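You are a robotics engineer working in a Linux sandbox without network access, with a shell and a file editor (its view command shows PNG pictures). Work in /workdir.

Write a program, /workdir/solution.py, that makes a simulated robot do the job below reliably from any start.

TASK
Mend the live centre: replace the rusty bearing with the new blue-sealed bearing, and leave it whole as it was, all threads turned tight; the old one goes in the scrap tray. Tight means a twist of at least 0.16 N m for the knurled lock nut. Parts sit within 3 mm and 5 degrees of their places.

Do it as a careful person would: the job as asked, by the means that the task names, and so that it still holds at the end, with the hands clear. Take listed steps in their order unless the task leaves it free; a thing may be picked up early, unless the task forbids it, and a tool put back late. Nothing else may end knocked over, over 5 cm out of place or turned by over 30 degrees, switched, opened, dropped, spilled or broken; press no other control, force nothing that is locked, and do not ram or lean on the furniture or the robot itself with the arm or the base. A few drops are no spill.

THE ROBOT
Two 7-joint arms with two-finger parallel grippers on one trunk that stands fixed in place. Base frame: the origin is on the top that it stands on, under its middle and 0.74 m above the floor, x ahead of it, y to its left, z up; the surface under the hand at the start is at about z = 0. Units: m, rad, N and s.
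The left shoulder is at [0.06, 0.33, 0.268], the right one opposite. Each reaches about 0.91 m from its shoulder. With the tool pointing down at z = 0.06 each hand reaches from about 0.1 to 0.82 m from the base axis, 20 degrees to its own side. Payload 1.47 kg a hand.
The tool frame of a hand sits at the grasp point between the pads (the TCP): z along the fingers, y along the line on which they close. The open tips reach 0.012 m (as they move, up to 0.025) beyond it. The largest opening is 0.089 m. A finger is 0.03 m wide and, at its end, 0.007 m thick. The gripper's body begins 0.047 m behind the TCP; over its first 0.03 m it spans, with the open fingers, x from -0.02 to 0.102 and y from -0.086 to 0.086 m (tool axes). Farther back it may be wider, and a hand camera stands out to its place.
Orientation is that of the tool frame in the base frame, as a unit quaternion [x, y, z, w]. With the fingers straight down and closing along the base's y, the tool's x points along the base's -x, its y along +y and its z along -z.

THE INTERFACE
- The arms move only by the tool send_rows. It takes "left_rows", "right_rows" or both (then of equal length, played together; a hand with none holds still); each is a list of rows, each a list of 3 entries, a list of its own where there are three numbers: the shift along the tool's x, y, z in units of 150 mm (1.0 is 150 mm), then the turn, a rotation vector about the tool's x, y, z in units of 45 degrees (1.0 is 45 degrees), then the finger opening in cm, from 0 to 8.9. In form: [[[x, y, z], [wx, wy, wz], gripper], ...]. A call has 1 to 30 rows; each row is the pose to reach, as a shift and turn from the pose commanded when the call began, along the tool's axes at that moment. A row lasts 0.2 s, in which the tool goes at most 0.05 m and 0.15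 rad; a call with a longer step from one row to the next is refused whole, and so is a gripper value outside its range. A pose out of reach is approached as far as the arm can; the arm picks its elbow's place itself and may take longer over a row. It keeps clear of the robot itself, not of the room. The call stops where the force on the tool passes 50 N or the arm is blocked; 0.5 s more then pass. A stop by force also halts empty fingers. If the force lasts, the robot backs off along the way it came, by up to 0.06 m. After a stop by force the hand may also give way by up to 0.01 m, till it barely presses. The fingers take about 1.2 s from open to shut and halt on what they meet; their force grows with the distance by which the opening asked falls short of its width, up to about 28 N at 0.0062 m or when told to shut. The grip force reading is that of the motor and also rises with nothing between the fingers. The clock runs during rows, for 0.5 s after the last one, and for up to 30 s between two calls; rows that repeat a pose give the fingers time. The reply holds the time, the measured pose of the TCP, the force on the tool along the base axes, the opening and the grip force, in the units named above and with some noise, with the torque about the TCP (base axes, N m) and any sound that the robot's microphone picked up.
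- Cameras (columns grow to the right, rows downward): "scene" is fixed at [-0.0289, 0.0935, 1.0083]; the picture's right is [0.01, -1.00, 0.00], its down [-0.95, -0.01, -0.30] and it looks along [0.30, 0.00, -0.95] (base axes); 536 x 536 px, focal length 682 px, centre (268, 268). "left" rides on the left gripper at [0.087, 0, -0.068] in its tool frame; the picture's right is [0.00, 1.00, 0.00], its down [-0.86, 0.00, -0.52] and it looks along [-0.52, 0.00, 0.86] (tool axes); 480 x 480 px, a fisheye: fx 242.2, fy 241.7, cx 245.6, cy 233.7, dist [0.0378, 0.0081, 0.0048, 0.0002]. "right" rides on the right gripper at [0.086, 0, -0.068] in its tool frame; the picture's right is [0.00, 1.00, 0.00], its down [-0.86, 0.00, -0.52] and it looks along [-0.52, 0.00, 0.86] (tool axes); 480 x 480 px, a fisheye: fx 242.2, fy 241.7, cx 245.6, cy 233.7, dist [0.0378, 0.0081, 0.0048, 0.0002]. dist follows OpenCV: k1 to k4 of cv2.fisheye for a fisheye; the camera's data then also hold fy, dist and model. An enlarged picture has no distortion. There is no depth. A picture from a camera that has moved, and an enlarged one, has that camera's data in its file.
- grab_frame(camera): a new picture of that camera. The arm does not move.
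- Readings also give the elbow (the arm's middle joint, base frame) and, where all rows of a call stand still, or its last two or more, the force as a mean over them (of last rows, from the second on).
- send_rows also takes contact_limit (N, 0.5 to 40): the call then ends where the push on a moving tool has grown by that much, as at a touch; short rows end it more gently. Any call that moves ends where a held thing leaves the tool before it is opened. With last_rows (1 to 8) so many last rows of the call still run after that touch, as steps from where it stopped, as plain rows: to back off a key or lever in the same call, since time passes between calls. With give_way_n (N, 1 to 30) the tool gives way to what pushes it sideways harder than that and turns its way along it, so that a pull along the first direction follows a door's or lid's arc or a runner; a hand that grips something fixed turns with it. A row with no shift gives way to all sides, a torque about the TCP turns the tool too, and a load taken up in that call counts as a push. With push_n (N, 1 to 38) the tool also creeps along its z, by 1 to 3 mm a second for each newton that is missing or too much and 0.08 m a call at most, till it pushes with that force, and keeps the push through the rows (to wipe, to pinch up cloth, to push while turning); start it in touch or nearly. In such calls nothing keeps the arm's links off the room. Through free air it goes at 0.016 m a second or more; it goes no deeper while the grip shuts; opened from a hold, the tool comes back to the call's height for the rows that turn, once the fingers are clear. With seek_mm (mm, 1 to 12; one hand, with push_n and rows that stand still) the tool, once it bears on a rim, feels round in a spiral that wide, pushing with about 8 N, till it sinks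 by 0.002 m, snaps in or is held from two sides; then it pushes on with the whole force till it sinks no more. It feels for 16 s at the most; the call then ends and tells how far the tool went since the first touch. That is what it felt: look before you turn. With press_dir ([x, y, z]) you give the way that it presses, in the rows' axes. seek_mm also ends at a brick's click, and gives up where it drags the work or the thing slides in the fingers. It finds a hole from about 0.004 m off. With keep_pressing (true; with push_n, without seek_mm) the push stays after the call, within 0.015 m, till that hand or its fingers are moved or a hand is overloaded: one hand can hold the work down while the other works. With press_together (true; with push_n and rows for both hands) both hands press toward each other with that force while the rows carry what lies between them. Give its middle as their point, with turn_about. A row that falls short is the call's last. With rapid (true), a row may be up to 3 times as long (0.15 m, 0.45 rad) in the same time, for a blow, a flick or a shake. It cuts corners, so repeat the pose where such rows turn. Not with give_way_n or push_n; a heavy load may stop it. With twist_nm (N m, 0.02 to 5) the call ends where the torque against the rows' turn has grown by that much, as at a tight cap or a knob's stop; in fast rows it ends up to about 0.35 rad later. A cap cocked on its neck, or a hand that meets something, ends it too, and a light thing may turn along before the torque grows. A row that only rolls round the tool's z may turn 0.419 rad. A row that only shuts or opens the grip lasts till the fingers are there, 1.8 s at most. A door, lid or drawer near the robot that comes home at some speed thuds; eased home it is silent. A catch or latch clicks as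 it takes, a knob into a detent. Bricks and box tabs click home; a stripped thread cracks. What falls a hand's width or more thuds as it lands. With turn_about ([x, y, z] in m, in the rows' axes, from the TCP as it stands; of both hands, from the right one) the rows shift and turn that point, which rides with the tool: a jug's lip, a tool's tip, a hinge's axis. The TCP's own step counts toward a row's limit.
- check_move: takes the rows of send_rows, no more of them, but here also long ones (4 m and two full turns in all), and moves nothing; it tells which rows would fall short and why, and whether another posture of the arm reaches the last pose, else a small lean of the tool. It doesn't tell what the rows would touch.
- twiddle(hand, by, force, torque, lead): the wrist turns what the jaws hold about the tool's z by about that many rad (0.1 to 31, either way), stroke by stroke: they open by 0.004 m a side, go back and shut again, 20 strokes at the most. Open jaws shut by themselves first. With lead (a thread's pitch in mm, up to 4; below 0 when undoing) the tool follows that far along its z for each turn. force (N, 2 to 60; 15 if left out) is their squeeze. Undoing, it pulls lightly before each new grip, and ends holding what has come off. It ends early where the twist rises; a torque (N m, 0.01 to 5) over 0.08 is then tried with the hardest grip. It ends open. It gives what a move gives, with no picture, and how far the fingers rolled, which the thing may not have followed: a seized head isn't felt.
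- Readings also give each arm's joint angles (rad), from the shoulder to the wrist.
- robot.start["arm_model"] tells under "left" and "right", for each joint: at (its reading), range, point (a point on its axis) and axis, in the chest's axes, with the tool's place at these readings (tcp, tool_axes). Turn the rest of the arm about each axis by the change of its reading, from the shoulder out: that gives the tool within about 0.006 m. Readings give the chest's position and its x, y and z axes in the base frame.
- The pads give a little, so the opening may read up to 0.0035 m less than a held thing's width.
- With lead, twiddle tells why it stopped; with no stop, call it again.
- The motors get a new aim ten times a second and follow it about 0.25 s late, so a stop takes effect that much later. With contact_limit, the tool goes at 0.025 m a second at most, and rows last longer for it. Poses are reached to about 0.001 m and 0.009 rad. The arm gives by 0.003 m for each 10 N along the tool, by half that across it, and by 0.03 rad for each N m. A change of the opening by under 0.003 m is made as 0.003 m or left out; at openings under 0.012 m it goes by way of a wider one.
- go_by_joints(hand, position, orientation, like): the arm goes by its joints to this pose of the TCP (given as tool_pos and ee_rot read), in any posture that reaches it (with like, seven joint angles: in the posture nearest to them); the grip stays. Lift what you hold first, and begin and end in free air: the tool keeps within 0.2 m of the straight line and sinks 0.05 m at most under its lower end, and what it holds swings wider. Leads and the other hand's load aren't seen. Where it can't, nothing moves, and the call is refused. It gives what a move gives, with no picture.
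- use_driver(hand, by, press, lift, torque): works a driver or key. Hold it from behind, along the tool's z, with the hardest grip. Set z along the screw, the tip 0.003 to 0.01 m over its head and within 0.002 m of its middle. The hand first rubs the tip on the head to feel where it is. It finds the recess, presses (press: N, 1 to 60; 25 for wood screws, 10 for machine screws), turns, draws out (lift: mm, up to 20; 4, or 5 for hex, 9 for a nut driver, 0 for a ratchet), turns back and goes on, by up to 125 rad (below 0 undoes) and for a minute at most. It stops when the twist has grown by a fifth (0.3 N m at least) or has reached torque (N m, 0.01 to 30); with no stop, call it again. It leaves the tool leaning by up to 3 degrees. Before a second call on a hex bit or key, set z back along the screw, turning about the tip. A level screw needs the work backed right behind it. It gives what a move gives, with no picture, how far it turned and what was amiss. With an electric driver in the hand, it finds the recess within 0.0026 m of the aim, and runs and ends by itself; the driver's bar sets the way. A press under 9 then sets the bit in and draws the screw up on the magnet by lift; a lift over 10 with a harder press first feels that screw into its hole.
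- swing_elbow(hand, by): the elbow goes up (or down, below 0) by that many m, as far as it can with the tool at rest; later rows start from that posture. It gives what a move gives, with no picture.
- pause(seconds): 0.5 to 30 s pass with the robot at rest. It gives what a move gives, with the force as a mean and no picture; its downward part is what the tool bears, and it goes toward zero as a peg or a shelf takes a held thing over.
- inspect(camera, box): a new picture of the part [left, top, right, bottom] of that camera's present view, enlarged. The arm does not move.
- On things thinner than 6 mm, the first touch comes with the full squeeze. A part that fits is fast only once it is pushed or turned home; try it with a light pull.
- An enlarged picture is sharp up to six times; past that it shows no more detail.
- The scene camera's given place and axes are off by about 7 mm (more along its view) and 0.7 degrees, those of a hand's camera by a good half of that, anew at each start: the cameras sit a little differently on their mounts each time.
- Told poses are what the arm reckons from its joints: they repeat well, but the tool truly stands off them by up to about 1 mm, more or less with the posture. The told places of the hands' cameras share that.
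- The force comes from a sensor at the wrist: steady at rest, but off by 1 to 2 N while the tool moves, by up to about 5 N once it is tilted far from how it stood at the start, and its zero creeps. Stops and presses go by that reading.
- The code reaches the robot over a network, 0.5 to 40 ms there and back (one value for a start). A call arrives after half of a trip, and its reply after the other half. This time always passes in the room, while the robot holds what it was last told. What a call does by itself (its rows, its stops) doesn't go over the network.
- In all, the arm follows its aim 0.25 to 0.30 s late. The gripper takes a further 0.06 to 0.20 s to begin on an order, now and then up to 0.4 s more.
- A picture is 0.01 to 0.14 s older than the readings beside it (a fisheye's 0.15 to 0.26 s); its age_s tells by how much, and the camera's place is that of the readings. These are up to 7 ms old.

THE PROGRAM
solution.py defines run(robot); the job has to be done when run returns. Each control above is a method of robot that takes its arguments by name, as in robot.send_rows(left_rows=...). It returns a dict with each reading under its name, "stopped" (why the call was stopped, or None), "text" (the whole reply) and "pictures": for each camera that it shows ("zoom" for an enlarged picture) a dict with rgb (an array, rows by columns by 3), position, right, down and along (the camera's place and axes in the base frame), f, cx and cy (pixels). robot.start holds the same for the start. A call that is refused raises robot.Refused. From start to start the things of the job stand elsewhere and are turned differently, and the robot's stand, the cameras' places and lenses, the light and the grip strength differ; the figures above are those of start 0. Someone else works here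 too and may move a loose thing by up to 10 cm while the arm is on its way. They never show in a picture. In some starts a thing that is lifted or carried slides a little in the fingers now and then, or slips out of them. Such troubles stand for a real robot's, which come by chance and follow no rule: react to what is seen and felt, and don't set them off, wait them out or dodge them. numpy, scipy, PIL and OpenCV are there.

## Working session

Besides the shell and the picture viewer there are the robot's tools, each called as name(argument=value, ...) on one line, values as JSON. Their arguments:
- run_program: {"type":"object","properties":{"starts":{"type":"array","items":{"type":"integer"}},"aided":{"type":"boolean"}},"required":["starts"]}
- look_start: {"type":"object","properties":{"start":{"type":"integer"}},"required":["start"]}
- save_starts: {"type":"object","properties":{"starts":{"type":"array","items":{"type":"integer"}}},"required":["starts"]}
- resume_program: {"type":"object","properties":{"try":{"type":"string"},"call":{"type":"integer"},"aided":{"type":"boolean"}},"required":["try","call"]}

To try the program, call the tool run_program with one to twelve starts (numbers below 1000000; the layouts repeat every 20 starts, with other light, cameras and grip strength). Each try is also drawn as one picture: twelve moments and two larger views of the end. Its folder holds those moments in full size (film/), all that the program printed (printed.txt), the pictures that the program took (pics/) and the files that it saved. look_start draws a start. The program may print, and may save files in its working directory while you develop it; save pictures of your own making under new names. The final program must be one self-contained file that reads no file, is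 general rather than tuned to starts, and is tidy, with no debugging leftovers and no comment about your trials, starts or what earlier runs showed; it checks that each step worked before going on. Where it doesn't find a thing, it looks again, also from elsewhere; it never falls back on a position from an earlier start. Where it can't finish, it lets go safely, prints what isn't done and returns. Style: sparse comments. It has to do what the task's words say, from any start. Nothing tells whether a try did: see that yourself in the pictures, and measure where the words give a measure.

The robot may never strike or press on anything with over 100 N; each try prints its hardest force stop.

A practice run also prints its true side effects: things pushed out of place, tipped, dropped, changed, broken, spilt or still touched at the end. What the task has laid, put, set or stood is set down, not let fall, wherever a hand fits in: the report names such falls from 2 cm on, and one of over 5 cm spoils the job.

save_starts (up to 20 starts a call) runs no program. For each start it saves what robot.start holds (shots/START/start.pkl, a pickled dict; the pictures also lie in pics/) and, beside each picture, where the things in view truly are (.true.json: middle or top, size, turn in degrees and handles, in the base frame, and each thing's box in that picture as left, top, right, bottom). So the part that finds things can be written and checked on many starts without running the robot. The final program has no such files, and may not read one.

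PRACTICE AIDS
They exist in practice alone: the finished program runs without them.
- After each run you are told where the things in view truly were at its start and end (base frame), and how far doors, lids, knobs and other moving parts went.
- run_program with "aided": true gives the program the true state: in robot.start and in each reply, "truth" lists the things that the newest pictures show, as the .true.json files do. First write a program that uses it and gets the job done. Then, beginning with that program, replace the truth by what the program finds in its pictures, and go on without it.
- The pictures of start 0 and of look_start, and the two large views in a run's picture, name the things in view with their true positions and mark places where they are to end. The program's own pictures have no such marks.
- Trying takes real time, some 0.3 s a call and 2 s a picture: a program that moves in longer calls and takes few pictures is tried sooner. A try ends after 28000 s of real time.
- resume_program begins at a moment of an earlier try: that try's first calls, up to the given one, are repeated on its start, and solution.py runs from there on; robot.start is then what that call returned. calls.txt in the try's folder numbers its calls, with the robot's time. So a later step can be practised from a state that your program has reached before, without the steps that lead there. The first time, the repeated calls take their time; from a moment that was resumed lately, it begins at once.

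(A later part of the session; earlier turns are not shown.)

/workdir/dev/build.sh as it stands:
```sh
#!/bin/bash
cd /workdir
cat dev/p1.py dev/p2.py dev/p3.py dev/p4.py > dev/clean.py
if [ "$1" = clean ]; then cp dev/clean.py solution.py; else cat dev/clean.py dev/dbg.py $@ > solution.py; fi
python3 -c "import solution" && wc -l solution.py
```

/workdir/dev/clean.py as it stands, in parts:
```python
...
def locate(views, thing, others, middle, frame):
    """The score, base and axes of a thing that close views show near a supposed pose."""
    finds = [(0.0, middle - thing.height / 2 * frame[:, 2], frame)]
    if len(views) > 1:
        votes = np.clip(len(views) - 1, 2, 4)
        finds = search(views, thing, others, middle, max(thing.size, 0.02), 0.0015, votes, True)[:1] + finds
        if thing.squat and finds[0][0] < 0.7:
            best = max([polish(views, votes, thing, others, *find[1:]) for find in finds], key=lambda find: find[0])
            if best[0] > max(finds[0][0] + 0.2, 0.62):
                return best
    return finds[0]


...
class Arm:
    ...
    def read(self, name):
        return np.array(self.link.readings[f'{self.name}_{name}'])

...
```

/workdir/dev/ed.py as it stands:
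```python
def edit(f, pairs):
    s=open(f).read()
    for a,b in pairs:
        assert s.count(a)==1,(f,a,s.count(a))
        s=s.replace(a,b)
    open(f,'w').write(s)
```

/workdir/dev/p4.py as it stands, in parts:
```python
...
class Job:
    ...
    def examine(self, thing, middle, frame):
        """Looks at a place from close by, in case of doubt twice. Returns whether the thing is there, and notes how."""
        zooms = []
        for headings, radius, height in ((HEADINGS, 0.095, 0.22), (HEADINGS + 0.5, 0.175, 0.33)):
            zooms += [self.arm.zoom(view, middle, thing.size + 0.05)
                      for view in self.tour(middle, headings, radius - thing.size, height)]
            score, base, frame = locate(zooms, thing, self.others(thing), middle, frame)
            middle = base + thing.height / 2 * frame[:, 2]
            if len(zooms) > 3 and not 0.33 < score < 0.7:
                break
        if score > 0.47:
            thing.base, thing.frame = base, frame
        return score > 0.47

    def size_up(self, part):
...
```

```bash
cd /workdir; sed -n '/>> pick_up blue bearing t=309/,/>> pick_up blue bearing t=627/p' runs/053_start394/log.txt | grep -v "go_b" | cut -c1-330 | head -120
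```

```text
>> pick_up blue bearing t=309 #158
      #159 310.4 send1 p=[0.3532, -0.2684, 0.1373] yaw=45 tilt=0.2 F=[0.2, 0.2, -0.2] Tz=0.000 w=0.0600  
   SQUEEZE 3.2 cost 4.3 [ 0.3533 -0.2686  0.1373] [0.0152 0.129  0.1398] None
   hover right [0.0152 0.129  0.1398] strain 0.00 q [ 1.635  0.061  0.106  2.258 -0.284  0.798  1.545]
   score blue bearing ['1.00', '0.21']
   score blue bearing ['1.00', '0.20']
   share 0.51
   confirm blue bearing True 
   hover right [0.0435 0.1419 0.1373] strain 0.70 q [ 1.508  0.122  0.099  2.173 -0.016  0.845  0.833]
      #168 322.3 send12 p=[0.0437, 0.1417, 0.0792] yaw=45 tilt=0.2 F=[0.6, -0.1, -0.3] Tz=0.000 w=0.0600 {'contact_limit': 10} 
      #169 326.4 send18 p=[0.0436, 0.1423, 0.0251] yaw=45 tilt=0.2 F=[0.4, 0.0, 0.0] Tz=-0.010 w=0.0600 {'contact_limit': 5} 
      #170 328.6 send2 p=[0.0437, 0.1423, 0.0252] yaw=45 tilt=0.2 F=[0.4, -0.3, -0.2] Tz=-0.010 w=0.0419  
>> centre blue bearing t=329 #170
      #171 330.3 send5 p=[0.0431, 0.1419, 0.025] yaw=135 tilt=0.1 F=[0.3, -0.5, -0.1] Tz=0.010 w=0.0541  
      #172 331.9 send2 p=[0.0433, 0.142, 0.0259] yaw=135 tilt=0.1 F=[0.4, -1.0, 2.5] Tz=0.010 w=0.0419  
      #173 334.2 send8 p=[0.0436, 0.1417, 0.1377] yaw=135 tilt=0.1 F=[0.5, 0.2, -0.3] Tz=0.000 w=0.0288  stopped in row 8 (right hand): the held thing left the tool;
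      SOUND heard: thud
Trying again: the blue bearing has slipped out.
>> recover blue bearing t=334 #173
      #174 335.7 send1 p=[0.0436, 0.1417, 0.1376] yaw=135 tilt=0.2 F=[0.5, -0.2, -0.1] Tz=-0.010 w=0.0579  
      #175 336.5 send1 p=[0.0435, 0.1408, 0.1501] yaw=135 tilt=0.1 F=[0.3, -0.1, -0.5] Tz=-0.010 w=0.0576  
      #176 337.9 send1 p=[0.0435, 0.1409, 0.1502] yaw=135 tilt=0.1 F=[0.5, 0.0, -0.3] Tz=-0.010 w=0.0240  
   SQUEEZE 7.8 cost 23.0 [0.0436 0.1417 0.1495] [ 0.1416 -0.0562  0.1495] None
      #177 339.0 send1 p=[0.0452, 0.1416, 0.1588] yaw=135 tilt=0.4 F=[0.4, -0.3, -0.2] Tz=0.000 w=0.0240  
      #178 339.7 send1 p=[0.045, 0.1414, 0.1657] yaw=135 tilt=0.4 F=[0.7, 0.2, -0.3] Tz=-0.010 w=0.0240  
      #179 340.5 send1 p=[0.0452, 0.1419, 0.1742] yaw=135 tilt=0.4 F=[0.6, -0.1, -0.4] Tz=0.000 w=0.0240  
      #180 341.3 send1 p=[0.0451, 0.1416, 0.1797] yaw=135 tilt=0.4 F=[0.5, 0.1, -0.2] Tz=-0.010 w=0.0240  
      #181 342.0 send1 p=[0.0451, 0.1416, 0.1794] yaw=135 tilt=0.5 F=[0.5, 0.0, -0.2] Tz=-0.010 w=0.0240  
      #182 342.8 send1 p=[0.0451, 0.1416, 0.1795] yaw=135 tilt=0.5 F=[0.4, 0.0, -0.4] Tz=-0.010 w=0.0240  
>> back_out  t=343 #182
      #183 344.8 send7 p=[0.0359, 0.1085, 0.1794] yaw=135 tilt=0.4 F=[0.4, -0.1, -0.3] Tz=0.000 w=0.0240 {'contact_limit': 6} 
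   hover right [ 0.1416 -0.0562  0.1495] strain 3.08 q [ 1.278 -0.548  0.002  2.78   0.     0.909 -2.255]
      #188 355.8 send28 p=[0.1415, -0.056, 0.0668] yaw=-158 tilt=0.1 F=[0.5, -0.1, -0.3] Tz=0.000 w=0.0237 {'contact_limit': 5} 
      #189 357.6 send6 p=[0.1415, -0.0565, 0.1497] yaw=-158 tilt=0.2 F=[0.2, 0.1, -0.5] Tz=0.000 w=0.0240  
   felt blue bearing False -6.2 mm over its seat
>> hunt blue bearing t=358 #189
   SQUEEZE 29.3 cost 31.3 [-0.0564  0.1417  0.3   ] [0.0936 0.0551 0.3   ] None
   search blue bearing 1 views 0.55 0.0s [('0.92', ([0.0436, 0.1437, 0.006 ]), ([0., 0., 1.])), ('0.25', ([0.1076, 0.0217, 0.021 ]), ([1., 0., 0.])), ('0.25', ([0.0216, 0.1637, 0.021 ]), ([0.71, 0.71, 0.  ])), ('0.24', ([0.0336, 0.1147, 0.021 ]), ([-0.92,  0.38,  0.  ]))]
   search blue bearing 1 views 0.18 0.0s [('1.00', ([0.0436, 0.1417, 0.006 ]), ([0., 0., 1.])), ('0.27', ([0.0236, 0.1177, 0.021 ]), ([-0.71,  0.71,  0.  ])), ('0.23', ([0.1056, 0.0197, 0.021 ]), ([0.92, 0.38, 0.  ])), ('0.22', ([0.0276, 0.1697, 0.021 ]), ([0.71, 0.71, 0.  ]))]
   SQUEEZE 29.1 cost 41.5 [-0.0296  0.1417  0.22  ] [0.0802 0.0783 0.22  ] None
   SQUEEZE 31.4 cost 36.6 [-0.0296  0.1417  0.22  ] [0.1744 0.062  0.33  ] None
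   examine blue bearing False [0.0436 0.1417 0.006 ]  
   search blue bearing 4 views 0.55 1.2s [('0.45', ([ 0.1076, -0.0742,  0.035 ]), ([0.71, 0.71, 0.  ])), ('0.40', ([ 0.1456, -0.1122,  0.035 ]), ([0.71, 0.71, 0.  ])), ('0.35', ([ 0.1736, -0.0202,  0.021 ]), ([0.71, 0.71, 0.  ])), ('0.34', ([0.0556, 0.1458, 0.021 ]), ([0.92, 0.38, 0.  ]))]
   search blue bearing 4 views 0.18 0.6s [('0.45', ([ 0.1309, -0.0975,  0.035 ]), ([0.71, 0.71, 0.  ])), ('0.40', ([ 0.1076, -0.0742,  0.035 ]), ([0.71, 0.71, 0.  ])), ('0.37', ([ 0.1716, -0.0182,  0.021 ]), ([0.71, 0.71, 0.  ])), ('0.36', ([ 0.1949, -0.0415,  0.021 ]), ([0.71, 0.71, 0.  ]))]
   search blue bearing 4 views 0.021840329667841555 0.7s [('0.24', ([ 0.112 , -0.0908,  0.021 ]), ([0.38, 0.92, 0.  ])), ('0.22', ([ 0.1207, -0.0608,  0.035 ]), ([-0.92,  0.38,  0.  ])), ('0.20', ([ 0.088 , -0.0758,  0.021 ]), ([1., 0., 0.]))]
   examine blue bearing False [ 0.1076 -0.0742  0.035 ]  
   search blue bearing 3 views 0.021840329667841555 0.5s [('0.36', ([ 0.1346, -0.1036,  0.035 ]), ([0.38, 0.92, 0.  ])), ('0.30', ([ 0.1116, -0.0823,  0.035 ]), ([0.71, 0.71, 0.  ]))]
   search blue bearing 8 views 0.021840329667841555 1.0s [('0.28', ([ 0.1435, -0.107 ,  0.035 ]), ([0.38, 0.92, 0.  ])), ('0.25', ([ 0.1187, -0.0961,  0.0238]), ([0., 1., 0.])), ('0.21', ([ 0.1303, -0.1218,  0.006 ]), ([0., 0., 1.]))]
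   examine blue bearing False [ 0.1309 -0.0975  0.035 ]  
   search blue bearing 4 views 0.021840329667841555 0.4s [('0.29', ([ 0.1452, -0.1103,  0.0327]), ([0., 1., 0.])), ('0.24', ([ 0.1255, -0.1052,  0.021 ]), ([0., 1., 0.]))]
   examine blue bearing False [ 0.1456 -0.1122  0.035 ]  
   search blue bearing 2 views 0.55 0.6s [('0.34', ([ 0.0968, -0.085 ,  0.0216]), ([0.65, 0.65, 0.41])), ('0.25', ([ 0.0748, -0.047 ,  0.035 ]), ([-0.71,  0.71,  0.  ])), ('0.24', ([ 0.1588, -0.103 ,  0.035 ]), ([0.38, 0.92, 0.  ])), ('0.23', ([ 0.1268, -0.1096,  0.021 ]), ([0.38, 0.92, 0.  ]))]
   search blue bearing 2 views 0.18 0.0s []
   SQUEEZE 4.2 cost 4.8 [-0.0852 -0.1464  0.3   ] [ 0.2082 -0.0815  0.22  ] None
   search blue bearing 3 views 0.021840329667841555 0.5s [('0.24', ([ 0.1601, -0.0014,  0.021 ]), ([0., 1., 0.])), ('0.22', ([ 0.1497, -0.0295,  0.0356]), ([0.  , 0.91, 0.41])), ('0.22', ([ 0.1863, -0.03  ,  0.021 ]), ([-0.71,  0.71,  0.  ]))]
   SQUEEZE 12.5 cost 15.8 [0.0293 0.0782 0.33  ] [0.1637 0.1517 0.33  ] None
   SQUEEZE 6.1 cost 7.6 [0.1637 0.1517 0.33  ] [ 0.2909 -0.0811  0.33  ] None
   search blue bearing 8 views 0.021840329667841555 1.2s [('0.27', ([ 0.142, -0.006,  0.02 ]), ([0., 0., 1.])), ('0.25', ([ 0.1754, -0.0176,  0.021 ]), ([1., 0., 0.]))]
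   examine blue bearing False [ 0.1716 -0.0182  0.021 ]  
   search blue bearing 3 views 0.021840329667841555 0.4s [('0.27', ([ 0.1976, -0.0628,  0.035 ]), ([-0.92,  0.38,  0.  ])), ('0.22', ([ 0.1832, -0.0279,  0.021 ]), ([-0.71,  0.71,  0.  ]))]
   SQUEEZE 7.0 cost 9.5 [0.2012 0.0903 0.33  ] [0.332  0.0106 0.33  ] None
   search blue bearing 9 views 0.021840329667841555 1.0s [('0.31', ([ 0.1986, -0.0641,  0.035 ]), ([-0.38,  0.92,  0.  ])), ('0.21', ([ 0.1787, -0.0412,  0.035 ]), ([0., 1., 0.]))]
   examine blue bearing False [ 0.1949 -0.0415  0.021 ]  
   search blue bearing 5 views 0.021840329667841555 0.8s [('0.22', ([ 0.1112, -0.0927,  0.021 ]), ([0.38, 0.92, 0.  ]))]
   examine blue bearing False [ 0.0968 -0.085   0.0216]  
   search blue bearing 6 views 0.55 2.0s [('0.45', ([0.0484, 0.129 , 0.0128]), ([-0.24,  0.24,  0.94])), ('0.35', ([ 0.1964, -0.079 ,  0.035 ]), ([-0.71,  0.71,  0.  ])), ('0.35', ([ 0.1644, -0.111 ,  0.035 ]), ([-0.71,  0.71,  0.  ])), ('0.30', ([ 0.1824, -0.029 ,  0.021 ]), ([0.71, 0.71, 0.  ]))]
   search blue bearing 6 views 0.18 0.3s []
   SQUEEZE 22.4 cost 24.5 [0.0849 0.0657 0.22  ] [-0.0248  0.129   0.22  ] None
   search blue bearing 2 views 0.021840329667841555 0.1s [('1.00', ([0.0432, 0.143 , 0.006 ]), ([0., 0., 1.])), ('0.22', ([0.0393, 0.1122, 0.021 ]), ([-0.92,  0.38,  0.  ]))]
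   SQUEEZE 23.0 cost 25.2 [-0.0248  0.129   0.22  ] [0.174  0.0633 0.33  ] None
   search blue bearing 3 views 0.021840329667841555 0.3s [('1.00', ([0.0437, 0.1424, 0.006 ]), ([0., 0., 1.])), ('0.20', ([0.0626, 0.1639, 0.021 ]), ([-0.38,  0.92,  0.  ]))]
   examine blue bearing True [0.0484 0.129  0.0128]  [0. 0. 1.]
>> fit_on blue bearing t=562 #393
>> pick_up blue bearing t=562 #393
      #394 564.4 send1 p=[0.1743, 0.0638, 0.33] yaw=-31 tilt=0.1 F=[0.7, -0.4, 0.2] Tz=-0.010 w=0.0595  
   hover right [0.0479 0.1381 0.1373] strain 0.21 q [ 1.553  0.113  0.044  2.182 -0.009  0.848  2.388]
   score blue bearing ['1.00', '0.21']
   score blue bearing ['1.00', '0.21', '0.21']
   share 0.50
   confirm blue bearing True 
      #400 569.3 send1 p=[0.0479, 0.1381, 0.1373] yaw=-45 tilt=0.1 F=[0.8, -0.6, 0.0] Tz=0.000 w=0.0600  
   hover right [0.0478 0.1386 0.1373] strain 0.26 q [ 1.553  0.112  0.045  2.183 -0.009  0.848  2.388]
      #402 572.2 send12 p=[0.0474, 0.1388, 0.0789] yaw=-45 tilt=0.1 F=[0.8, -0.4, -0.1] Tz=0.000 w=0.0600 {'contact_limit': 10} 
      #403 576.4 send18 p=[0.0474, 0.1386, 0.0253] yaw=-45 tilt=0.3 F=[0.8, -0.6, 0.2] Tz=0.000 w=0.0595 {'contact_limit': 5} 
      #404 578.2 send2 p=[0.0473, 0.1385, 0.0252] yaw=-45 tilt=0.3 F=[0.7, -0.4, 0.0] Tz=0.000 w=0.0000  
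Trying again: the fingers have not closed on the blue bearing as they should.
>> recover blue bearing t=578 #404
      #405 579.9 send1 p=[0.0478, 0.1389, 0.0252] yaw=-45 tilt=0.3 F=[0.5, -0.5, -0.2] Tz=0.000 w=0.0584  
      #406 582.3 send9 p=[0.0478, 0.1389, 0.1493] yaw=-45 tilt=0.1 F=[0.9, -0.8, -0.3] Tz=0.000 w=0.0584  
      #407 583.5 send1 p=[0.0478, 0.1389, 0.1492] yaw=-45 tilt=0.1 F=[0.6, -0.8, -0.1] Tz=0.000 w=0.0243  
   hover right [ 0.1416 -0.0562  0.1495] strain 0.00 q [ 1.297 -0.55  -0.016  2.782 -0.009  0.911  2.855]
      #410 591.4 send28 p=[0.1415, -0.0564, 0.0672] yaw=-90 tilt=0.3 F=[0.6, -0.6, 0.1] Tz=0.000 w=0.0243 {'contact_limit': 5} 
      #411 593.2 send6 p=[0.1415, -0.0561, 0.1497] yaw=-90 tilt=0.1 F=[0.5, -0.6, -0.1] Tz=0.000 w=0.0243  
   felt blue bearing False -5.8 mm over its seat
>> hunt blue bearing t=593 #411
   SQUEEZE 88.7 cost 95.5 [0.1435 0.1429 0.3   ] [-0.0565  0.1429  0.3   ] None
   search blue bearing 2 views 0.55 0.7s [('0.98', ([0.1135, 0.1729, 0.006 ]), ([0., 0., 1.])), ('0.35', ([ 0.1995, -0.0611,  0.035 ]), ([-0.71,  0.71,  0.  ])), ('0.32', ([0.1315, 0.0049, 0.035 ]), ([0., 1., 0.])), ('0.31', ([ 0.1795, -0.0251,  0.021 ]), ([0.71, 0.71, 0.  ]))]
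   search blue bearing 2 views 0.18 0.1s [('1.00', ([0.1115, 0.1709, 0.006 ]), ([0., 0., 1.])), ('0.24', ([0.1235, 0.1429, 0.021 ]), ([0.71, 0.71, 0.  ])), ('0.23', ([0.1275, 0.0269, 0.021 ]), ([-0.92,  0.38,  0.  ]))]
   search blue bearing 2 views 0.021840329667841555 0.1s [('1.00', ([0.1109, 0.1717, 0.006 ]), ([0., 0., 1.]))]
   SQUEEZE 12.6 cost 15.1 [-0.0235  0.0983  0.33  ] [0.2417 0.092  0.33  ] None
   search blue bearing 5 views 0.021840329667841555 0.3s [('1.00', ([0.1116, 0.172 , 0.006 ]), ([0., 0., 1.]))]
   examine blue bearing True [0.1115 0.1709 0.006 ]  [0. 0. 1.]
>> fit_on blue bearing t=627 #440
>> pick_up blue bearing t=627 #440
```

```bash
cd /workdir; python - <<'E'
exec(open('dev/ed.py').read())
edit('dev/p2.py',[
("""    if len(views) > 1:
        votes""","""    if views:
        votes"""),
("if thing.squat and finds[0][0] < 0.7:","if thing.squat and finds[0][0] < 0.7 and len(views) > 1:"),
])
edit('dev/p4.py',[
("""        if score > 0.47:
            thing.base, thing.frame = base, frame
        return score > 0.47
""","""        there = score > (0.47 if len(zooms) > 1 else 0.85)
        if there:
            thing.base, thing.frame = base, frame
        return there
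"""),
])
E
dev/build.sh; sed -n '706,709p;821,824p;895,898p' dev/clean.py
```

```text
1547 solution.py

    def routes(self, pos, rot):
        """Ways to a pose as (cost, strain beyond that at its ends, stops). Low ones come first, unless there was a bump."""
        arm, routes = self.arm, []
        self.arms = [Arm(self.link, name) for name in ('left', 'right')]
        self.things = make_things()
        self.plate, self.tray, self.spindle, self.cone, self.nut, self.red, self.spacer, self.rusty, self.blue = self.things
        self.stack = [self.spindle, self.rusty, self.spacer, self.red, self.nut, self.cone]
        joints = idle.posture(spots, rots)
        middles, radii = idle.spheres(joints, idle.opening)
        gap = np.min([distance(middles, rod(self.arm.shoulder + 0.2 * UP, place + 0.45 * UP, 0.0)) for place in places], 0)
        nearness = (np.maximum(0.45 + radii - gap, 0) ** 2).sum(-1)
```

run_program(starts=[414,434,401,404,405,407,408,412,413,418,402,419])

```text
start 414: the program ran to its end; ended at 666 s after 354 calls; force stops 0; side effects: none; picture: runs/054_start414/film.png
truly, at the start (base frame, m): blue-sealed bearing middle [0.044, 0.141, 0.006], turned 24.0 degrees; cone head middle [0.141, -0.057, 0.076], turned -45.0 degrees; centre scrap top [0.354, -0.269, 0.004], turned -45.0 degrees; leaflet middle [0.355, 0.022, 0.133], turned -35.0 degrees; blue valve middle [0.481, -0.382, 0.038], turned -45.0 degrees; scrap tray middle [0.354, -0.269, 0.014], turned -45.0 degrees; red valve middle [0.523, -0.424, 0.038], turned -45.0 degrees; valve block middle [0.523, -0.424, 0.008], turned -45.0 degrees; yellow valve middle [0.566, -0.466, 0.038], turned -45.0 degrees
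truly, at the end (base frame, m): blue-sealed bearing middle [0.142, -0.057, 0.042], turned -66.0 degrees; cone head middle [0.141, -0.057, 0.076], turned 67.0 degrees; rusty bearing middle [0.354, -0.268, 0.01], turned 157.0 degrees; centre scrap top [0.354, -0.269, 0.004], turned -45.0 degrees; leaflet middle [0.355, 0.022, 0.133], turned -35.0 degrees; scrap tray middle [0.354, -0.269, 0.014], turned -45.0 degrees
The lock nut has taken 0.39 N m.
The live centre is mended.

start 434: the program ran to its end; ended at 956 s after 604 calls; force stops 0; side effects: none; picture: runs/054_start434/film.png
truly, at the start (base frame, m): blue-sealed bearing middle [0.044, 0.141, 0.006], turned 24.0 degrees; cone head middle [0.141, -0.057, 0.076], turned -45.0 degrees; centre scrap top [0.354, -0.269, 0.004], turned -45.0 degrees; leaflet middle [0.355, 0.022, 0.133], turned -35.0 degrees; red valve middle [0.523, -0.424, 0.038], turned -45.0 degrees; blue valve middle [0.481, -0.382, 0.038], turned -45.0 degrees; yellow valve middle [0.566, -0.466, 0.038], turned -45.0 degrees; valve block middle [0.523, -0.424, 0.008], turned -45.0 degrees; scrap tray middle [0.354, -0.269, 0.014], turned -45.0 degrees; leaflet middle [0.827, -0.347, 0.133], turned -45.0 degrees
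truly, at the end (base frame, m): cone head middle [0.142, -0.056, 0.076], turned 157.0 degrees; rusty bearing middle [0.354, -0.268, 0.01], turned -90.0 degrees; centre scrap top [0.354, -0.268, 0.004], turned -45.0 degrees; leaflet middle [0.355, 0.022, 0.133], turned -35.0 degrees; scrap tray middle [0.354, -0.268, 0.014], turned -45.0 degrees
Trying again: the hand cannot get there.
Trying again: the fingers have not closed on the spacer as they should.
The lock nut has taken 0.38 N m.
The live centre is mended.

start 401: the program ran to its end; ended at 651 s after 346 calls; force stops 0; side effects: none; picture: runs/054_start401/film.png
truly, at the start (base frame, m): blue-sealed bearing middle [0.122, 0.196, 0.006], turned -32.0 degrees; cone head middle [0.26, 0.16, 0.076], turned -90.0 degrees; centre scrap top [0.26, -0.14, 0.004], turned -90.0 degrees; leaflet middle [0.501, 0.111, 0.133], turned -85.0 degrees; scrap tray middle [0.26, -0.14, 0.014], turned -90.0 degrees
truly, at the end (base frame, m): blue-sealed bearing middle [0.26, 0.16, 0.042], turned -123.0 degrees; cone head middle [0.26, 0.16, 0.076], turned 90.0 degrees; rusty bearing middle [0.261, -0.14, 0.01], turned -95.0 degrees; centre scrap top [0.26, -0.14, 0.004], turned -90.0 degrees; leaflet middle [0.501, 0.111, 0.133], turned -85.0 degrees; scrap tray middle [0.26, -0.14, 0.014], turned -90.0 degrees
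The lock nut has taken 0.45 N m.
The live centre is mended.

start 404: the program ran to its end; ended at 640 s after 356 calls; force stops 0; side effects: none; picture: runs/054_start404/film.png
truly, at the start (base frame, m): blue-sealed bearing middle [0.187, 0.207, 0.006], turned 82.0 degrees; cone head middle [0.26, 0.16, 0.076], turned -90.0 degrees; centre scrap top [0.26, -0.14, 0.004], turned -90.0 degrees; leaflet middle [0.547, 0.143, 0.133], turned -83.0 degrees; scrap tray middle [0.26, -0.14, 0.014], turned -90.0 degrees
truly, at the end (base frame, m): blue-sealed bearing middle [0.26, 0.16, 0.042], turned 13.0 degrees; cone head middle [0.26, 0.159, 0.076], turned -90.0 degrees; rusty bearing middle [0.26, -0.14, 0.01], turned -111.0 degrees; centre scrap top [0.26, -0.14, 0.004], turned -90.0 degrees; leaflet middle [0.547, 0.143, 0.133], turned -83.0 degrees; scrap tray middle [0.26, -0.14, 0.014], turned -90.0 degrees
The lock nut has taken 0.43 N m.
The live centre is mended.

start 405: the program ran to its end; ended at 654 s after 345 calls; force stops 0; side effects: none; picture: runs/054_start405/film.png
truly, at the start (base frame, m): blue-sealed bearing middle [0.102, 0.205, 0.006], turned 125.0 degrees; cone head middle [0.21, 0.01, 0.076], turned -90.0 degrees; centre scrap top [0.21, -0.29, 0.004], turned -90.0 degrees; leaflet middle [0.508, 0.06, 0.133], turned -85.0 degrees; scrap tray middle [0.21, -0.29, 0.014], turned -90.0 degrees; blue valve middle [0.22, -0.46, 0.038], turned -90.0 degrees
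truly, at the end (base frame, m): blue-sealed bearing middle [0.21, 0.01, 0.042], turned -167.0 degrees; cone head middle [0.21, 0.011, 0.076], turned -90.0 degrees; rusty bearing middle [0.211, -0.289, 0.01], turned -68.0 degrees; centre scrap top [0.21, -0.29, 0.004], turned -90.0 degrees; leaflet middle [0.508, 0.06, 0.133], turned -85.0 degrees; scrap tray middle [0.21, -0.29, 0.014], turned -90.0 degrees
The lock nut has taken 0.41 N m.
The live centre is mended.

start 407: the program ran to its end; ended at 603 s after 336 calls; force stops 0; side effects: none; picture: runs/054_start407/film.png
truly, at the start (base frame, m): blue-sealed bearing middle [0.038, 0.796, 0.006], turned -71.0 degrees; cone head middle [0.21, 0.51, 0.076], turned -90.0 degrees; centre scrap top [0.21, 0.21, 0.004], turned -90.0 degrees; blue valve middle [0.22, 0.04, 0.038], turned -90.0 degrees; red valve middle [0.22, -0.02, 0.038], turned -90.0 degrees; leaflet middle [0.489, -0.18, 0.133], turned -90.0 degrees; yellow valve middle [0.22, -0.08, 0.038], turned -90.0 degrees; valve block middle [0.22, -0.02, 0.008], turned -90.0 degrees; scrap tray middle [0.21, 0.21, 0.014], turned -90.0 degrees
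truly, at the end (base frame, m): blue-sealed bearing middle [0.21, 0.51, 0.042], turned -70.0 degrees; brass spacer middle [0.21, 0.51, 0.057], turned -135.0 degrees; red-sealed bearing middle [0.21, 0.51, 0.072], turned -157.0 degrees; cone head middle [0.211, 0.51, 0.076], turned -113.0 degrees; knurled lock nut middle [0.21, 0.51, 0.084], turned 46.0 degrees; rusty bearing middle [0.211, 0.207, 0.01], turned 134.0 degrees; centre scrap top [0.212, 0.208, 0.004], turned -90.0 degrees; leaflet middle [0.444, 0.559, 0.133], turned -98.0 degrees; scrap tray middle [0.212, 0.208, 0.014], turned -90.0 degrees; leaflet middle [0.489, -0.18, 0.133], turned -90.0 degrees
The lock nut has taken 0.44 N m.
The live centre is mended.

start 408: the program ran to its end; ended at 615 s after 335 calls; force stops 0; side effects: none; picture: runs/054_start408/film.png
truly, at the start (base frame, m): blue-sealed bearing middle [0.163, 0.048, 0.006], turned -150.0 degrees; cone head middle [0.21, -0.09, 0.076], turned -90.0 degrees; centre scrap top [0.21, -0.39, 0.004], turned -90.0 degrees; leaflet middle [0.475, -0.079, 0.133], turned -106.0 degrees; blue valve middle [0.22, -0.56, 0.038], turned -90.0 degrees; red valve middle [0.22, -0.62, 0.038], turned -90.0 degrees; yellow valve middle [0.22, -0.68, 0.038], turned -90.0 degrees; valve block middle [0.22, -0.62, 0.008], turned -90.0 degrees; scrap tray middle [0.21, -0.39, 0.014], turned -90.0 degrees; leaflet middle [0.489, -0.78, 0.133], turned -90.0 degrees
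truly, at the end (base frame, m): blue-sealed bearing middle [0.21, -0.09, 0.042], turned -172.0 degrees; cone head middle [0.21, -0.089, 0.076], turned -135.0 degrees; rusty bearing middle [0.212, -0.39, 0.01], turned -113.0 degrees; centre scrap top [0.21, -0.39, 0.004], turned -90.0 degrees; leaflet middle [0.475, -0.079, 0.133], turned -106.0 degrees; scrap tray middle [0.21, -0.39, 0.014], turned -90.0 degrees
The lock nut has taken 0.40 N m.
The live centre is mended.

start 412: the program ran to its end; ended at 597 s after 330 calls; force stops 0; side effects: none; picture: runs/054_start412/film.png
truly, at the start (base frame, m): blue-sealed bearing middle [0.186, 0.07, 0.006], turned 159.0 degrees; cone head middle [0.21, -0.09, 0.076], turned -90.0 degrees; centre scrap top [0.21, -0.39, 0.004], turned -90.0 degrees; leaflet middle [0.474, -0.064, 0.133], turned -106.0 degrees; blue valve middle [0.22, -0.56, 0.038], turned -90.0 degrees; red valve middle [0.22, -0.62, 0.038], turned -90.0 degrees; yellow valve middle [0.22, -0.68, 0.038], turned -90.0 degrees; leaflet middle [0.489, -0.78, 0.133], turned -90.0 degrees; valve block middle [0.22, -0.62, 0.008], turned -90.0 degrees; scrap tray middle [0.21, -0.39, 0.014], turned -90.0 degrees
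truly, at the end (base frame, m): blue-sealed bearing middle [0.21, -0.09, 0.042], turned 135.0 degrees; cone head middle [0.21, -0.089, 0.076], turned -135.0 degrees; rusty bearing middle [0.21, -0.39, 0.01], turned 82.0 degrees; centre scrap top [0.21, -0.39, 0.004], turned -90.0 degrees; leaflet middle [0.474, -0.064, 0.133], turned -106.0 degrees; scrap tray middle [0.21, -0.39, 0.014], turned -90.0 degrees
The lock nut has taken 0.39 N m.
The live centre is mended.

start 413: the program ran to its end; ended at 576 s after 325 calls; force stops 0; side effects: none; picture: runs/054_start413/film.png
truly, at the start (base frame, m): blue-sealed bearing middle [0.335, 0.047, 0.006], turned -162.0 degrees; cone head middle [0.26, 0.16, 0.076], turned -90.0 degrees; centre scrap top [0.26, -0.14, 0.004], turned -90.0 degrees; leaflet middle [0.554, 0.171, 0.133], turned -99.0 degrees; scrap tray middle [0.26, -0.14, 0.014], turned -90.0 degrees; blue valve middle [0.27, -0.31, 0.038], turned -90.0 degrees
truly, at the end (base frame, m): blue-sealed bearing middle [0.26, 0.16, 0.042], turned -140.0 degrees; brass spacer middle [0.26, 0.16, 0.057], turned -157.0 degrees; red-sealed bearing middle [0.26, 0.16, 0.072], turned -90.0 degrees; cone head middle [0.26, 0.16, 0.076], turned 180.0 degrees; knurled lock nut middle [0.26, 0.16, 0.084], turned -1.0 degrees; rusty bearing middle [0.26, -0.139, 0.01], turned -90.0 degrees; centre scrap top [0.26, -0.14, 0.004], turned -90.0 degrees; leaflet middle [0.554, 0.171, 0.133], turned -99.0 degrees; scrap tray middle [0.26, -0.14, 0.014], turned -90.0 degrees
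The lock nut has taken 0.34 N m.
The live centre is mended.

start 418: the program ran to its end; ended at 630 s after 347 calls; force stops 0; side effects: none; picture: runs/054_start418/film.png
truly, at the start (base frame, m): blue-sealed bearing middle [0.23, 0.402, 0.006], turned 118.0 degrees; cone head middle [0.26, 0.16, 0.076], turned -90.0 degrees; centre scrap top [0.26, -0.14, 0.004], turned -90.0 degrees; leaflet middle [0.516, 0.045, 0.133], turned -89.0 degrees; scrap tray middle [0.26, -0.14, 0.014], turned -90.0 degrees
truly, at the end (base frame, m): blue-sealed bearing middle [0.26, 0.16, 0.042], turned -39.0 degrees; brass spacer middle [0.26, 0.16, 0.057], turned -68.0 degrees; red-sealed bearing middle [0.26, 0.16, 0.072], turned -90.0 degrees; cone head middle [0.26, 0.161, 0.076], turned 180.0 degrees; knurled lock nut middle [0.26, 0.16, 0.084], turned 11.0 degrees; rusty bearing middle [0.258, -0.14, 0.01], turned -135.0 degrees; centre scrap top [0.26, -0.14, 0.004], turned -90.0 degrees; leaflet middle [0.516, 0.045, 0.133], turned -89.0 degrees; scrap tray middle [0.26, -0.14, 0.014], turned -90.0 degrees; leaflet middle [0.539, -0.53, 0.133], turned -90.0 degrees
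The lock nut has taken 0.33 N m.
The live centre is mended.

start 402: the program ran to its end; ended at 599 s after 328 calls; force stops 0; side effects: none; picture: runs/054_start402/film.png
truly, at the start (base frame, m): blue-sealed bearing middle [0.15, 0.621, 0.006], turned 136.0 degrees; cone head middle [0.21, 0.51, 0.076], turned -90.0 degrees; centre scrap top [0.21, 0.21, 0.004], turned -90.0 degrees; blue valve middle [0.22, 0.04, 0.038], turned -90.0 degrees; red valve middle [0.22, -0.02, 0.038], turned -90.0 degrees; yellow valve middle [0.22, -0.08, 0.038], turned -90.0 degrees; valve block middle [0.22, -0.02, 0.008], turned -90.0 degrees; leaflet middle [0.489, -0.18, 0.133], turned -90.0 degrees; scrap tray middle [0.21, 0.21, 0.014], turned -90.0 degrees
truly, at the end (base frame, m): blue-sealed bearing middle [0.21, 0.51, 0.042], turned 91.0 degrees; brass spacer middle [0.21, 0.51, 0.057], turned -112.0 degrees; red-sealed bearing middle [0.21, 0.51, 0.072], turned -67.0 degrees; cone head middle [0.21, 0.51, 0.076], turned -157.0 degrees; knurled lock nut middle [0.21, 0.51, 0.084], turned 8.0 degrees; rusty bearing middle [0.21, 0.209, 0.01], turned -90.0 degrees; centre scrap top [0.21, 0.21, 0.004], turned -90.0 degrees; leaflet middle [0.414, 0.388, 0.133], turned -100.0 degrees; scrap tray middle [0.21, 0.21, 0.014], turned -90.0 degrees; leaflet middle [0.489, -0.18, 0.133], turned -90.0 degrees
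The lock nut has taken 0.35 N m.
The live centre is mended.

start 419: the program ran to its end; ended at 599 s after 329 calls; force stops 0; side effects: none; picture: runs/054_start419/film.png
truly, at the start (base frame, m): blue-sealed bearing middle [0.201, 0.749, 0.006], turned 92.0 degrees; cone head middle [0.21, 0.51, 0.076], turned -90.0 degrees; centre scrap top [0.21, 0.21, 0.004], turned -90.0 degrees; leaflet middle [0.489, -0.18, 0.133], turned -90.0 degrees; blue valve middle [0.22, 0.04, 0.038], turned -90.0 degrees; red valve middle [0.22, -0.02, 0.038], turned -90.0 degrees; yellow valve middle [0.22, -0.08, 0.038], turned -90.0 degrees; valve block middle [0.22, -0.02, 0.008], turned -90.0 degrees; scrap tray middle [0.21, 0.21, 0.014], turned -90.0 degrees
truly, at the end (base frame, m): blue-sealed bearing middle [0.21, 0.51, 0.042], turned 51.0 degrees; brass spacer middle [0.21, 0.51, 0.057], turned -23.0 degrees; red-sealed bearing middle [0.21, 0.51, 0.072], turned -113.0 degrees; cone head middle [0.211, 0.51, 0.076], turned -113.0 degrees; knurled lock nut middle [0.21, 0.51, 0.084], turned 125.0 degrees; rusty bearing middle [0.21, 0.21, 0.01], turned 105.0 degrees; centre scrap top [0.21, 0.21, 0.004], turned -90.0 degrees; leaflet middle [0.401, 0.532, 0.133], turned -100.0 degrees; scrap tray middle [0.21, 0.21, 0.014], turned -90.0 degrees; leaflet middle [0.489, -0.18, 0.133], turned -90.0 degrees
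The lock nut has taken 0.48 N m.
The live centre is mended.
```

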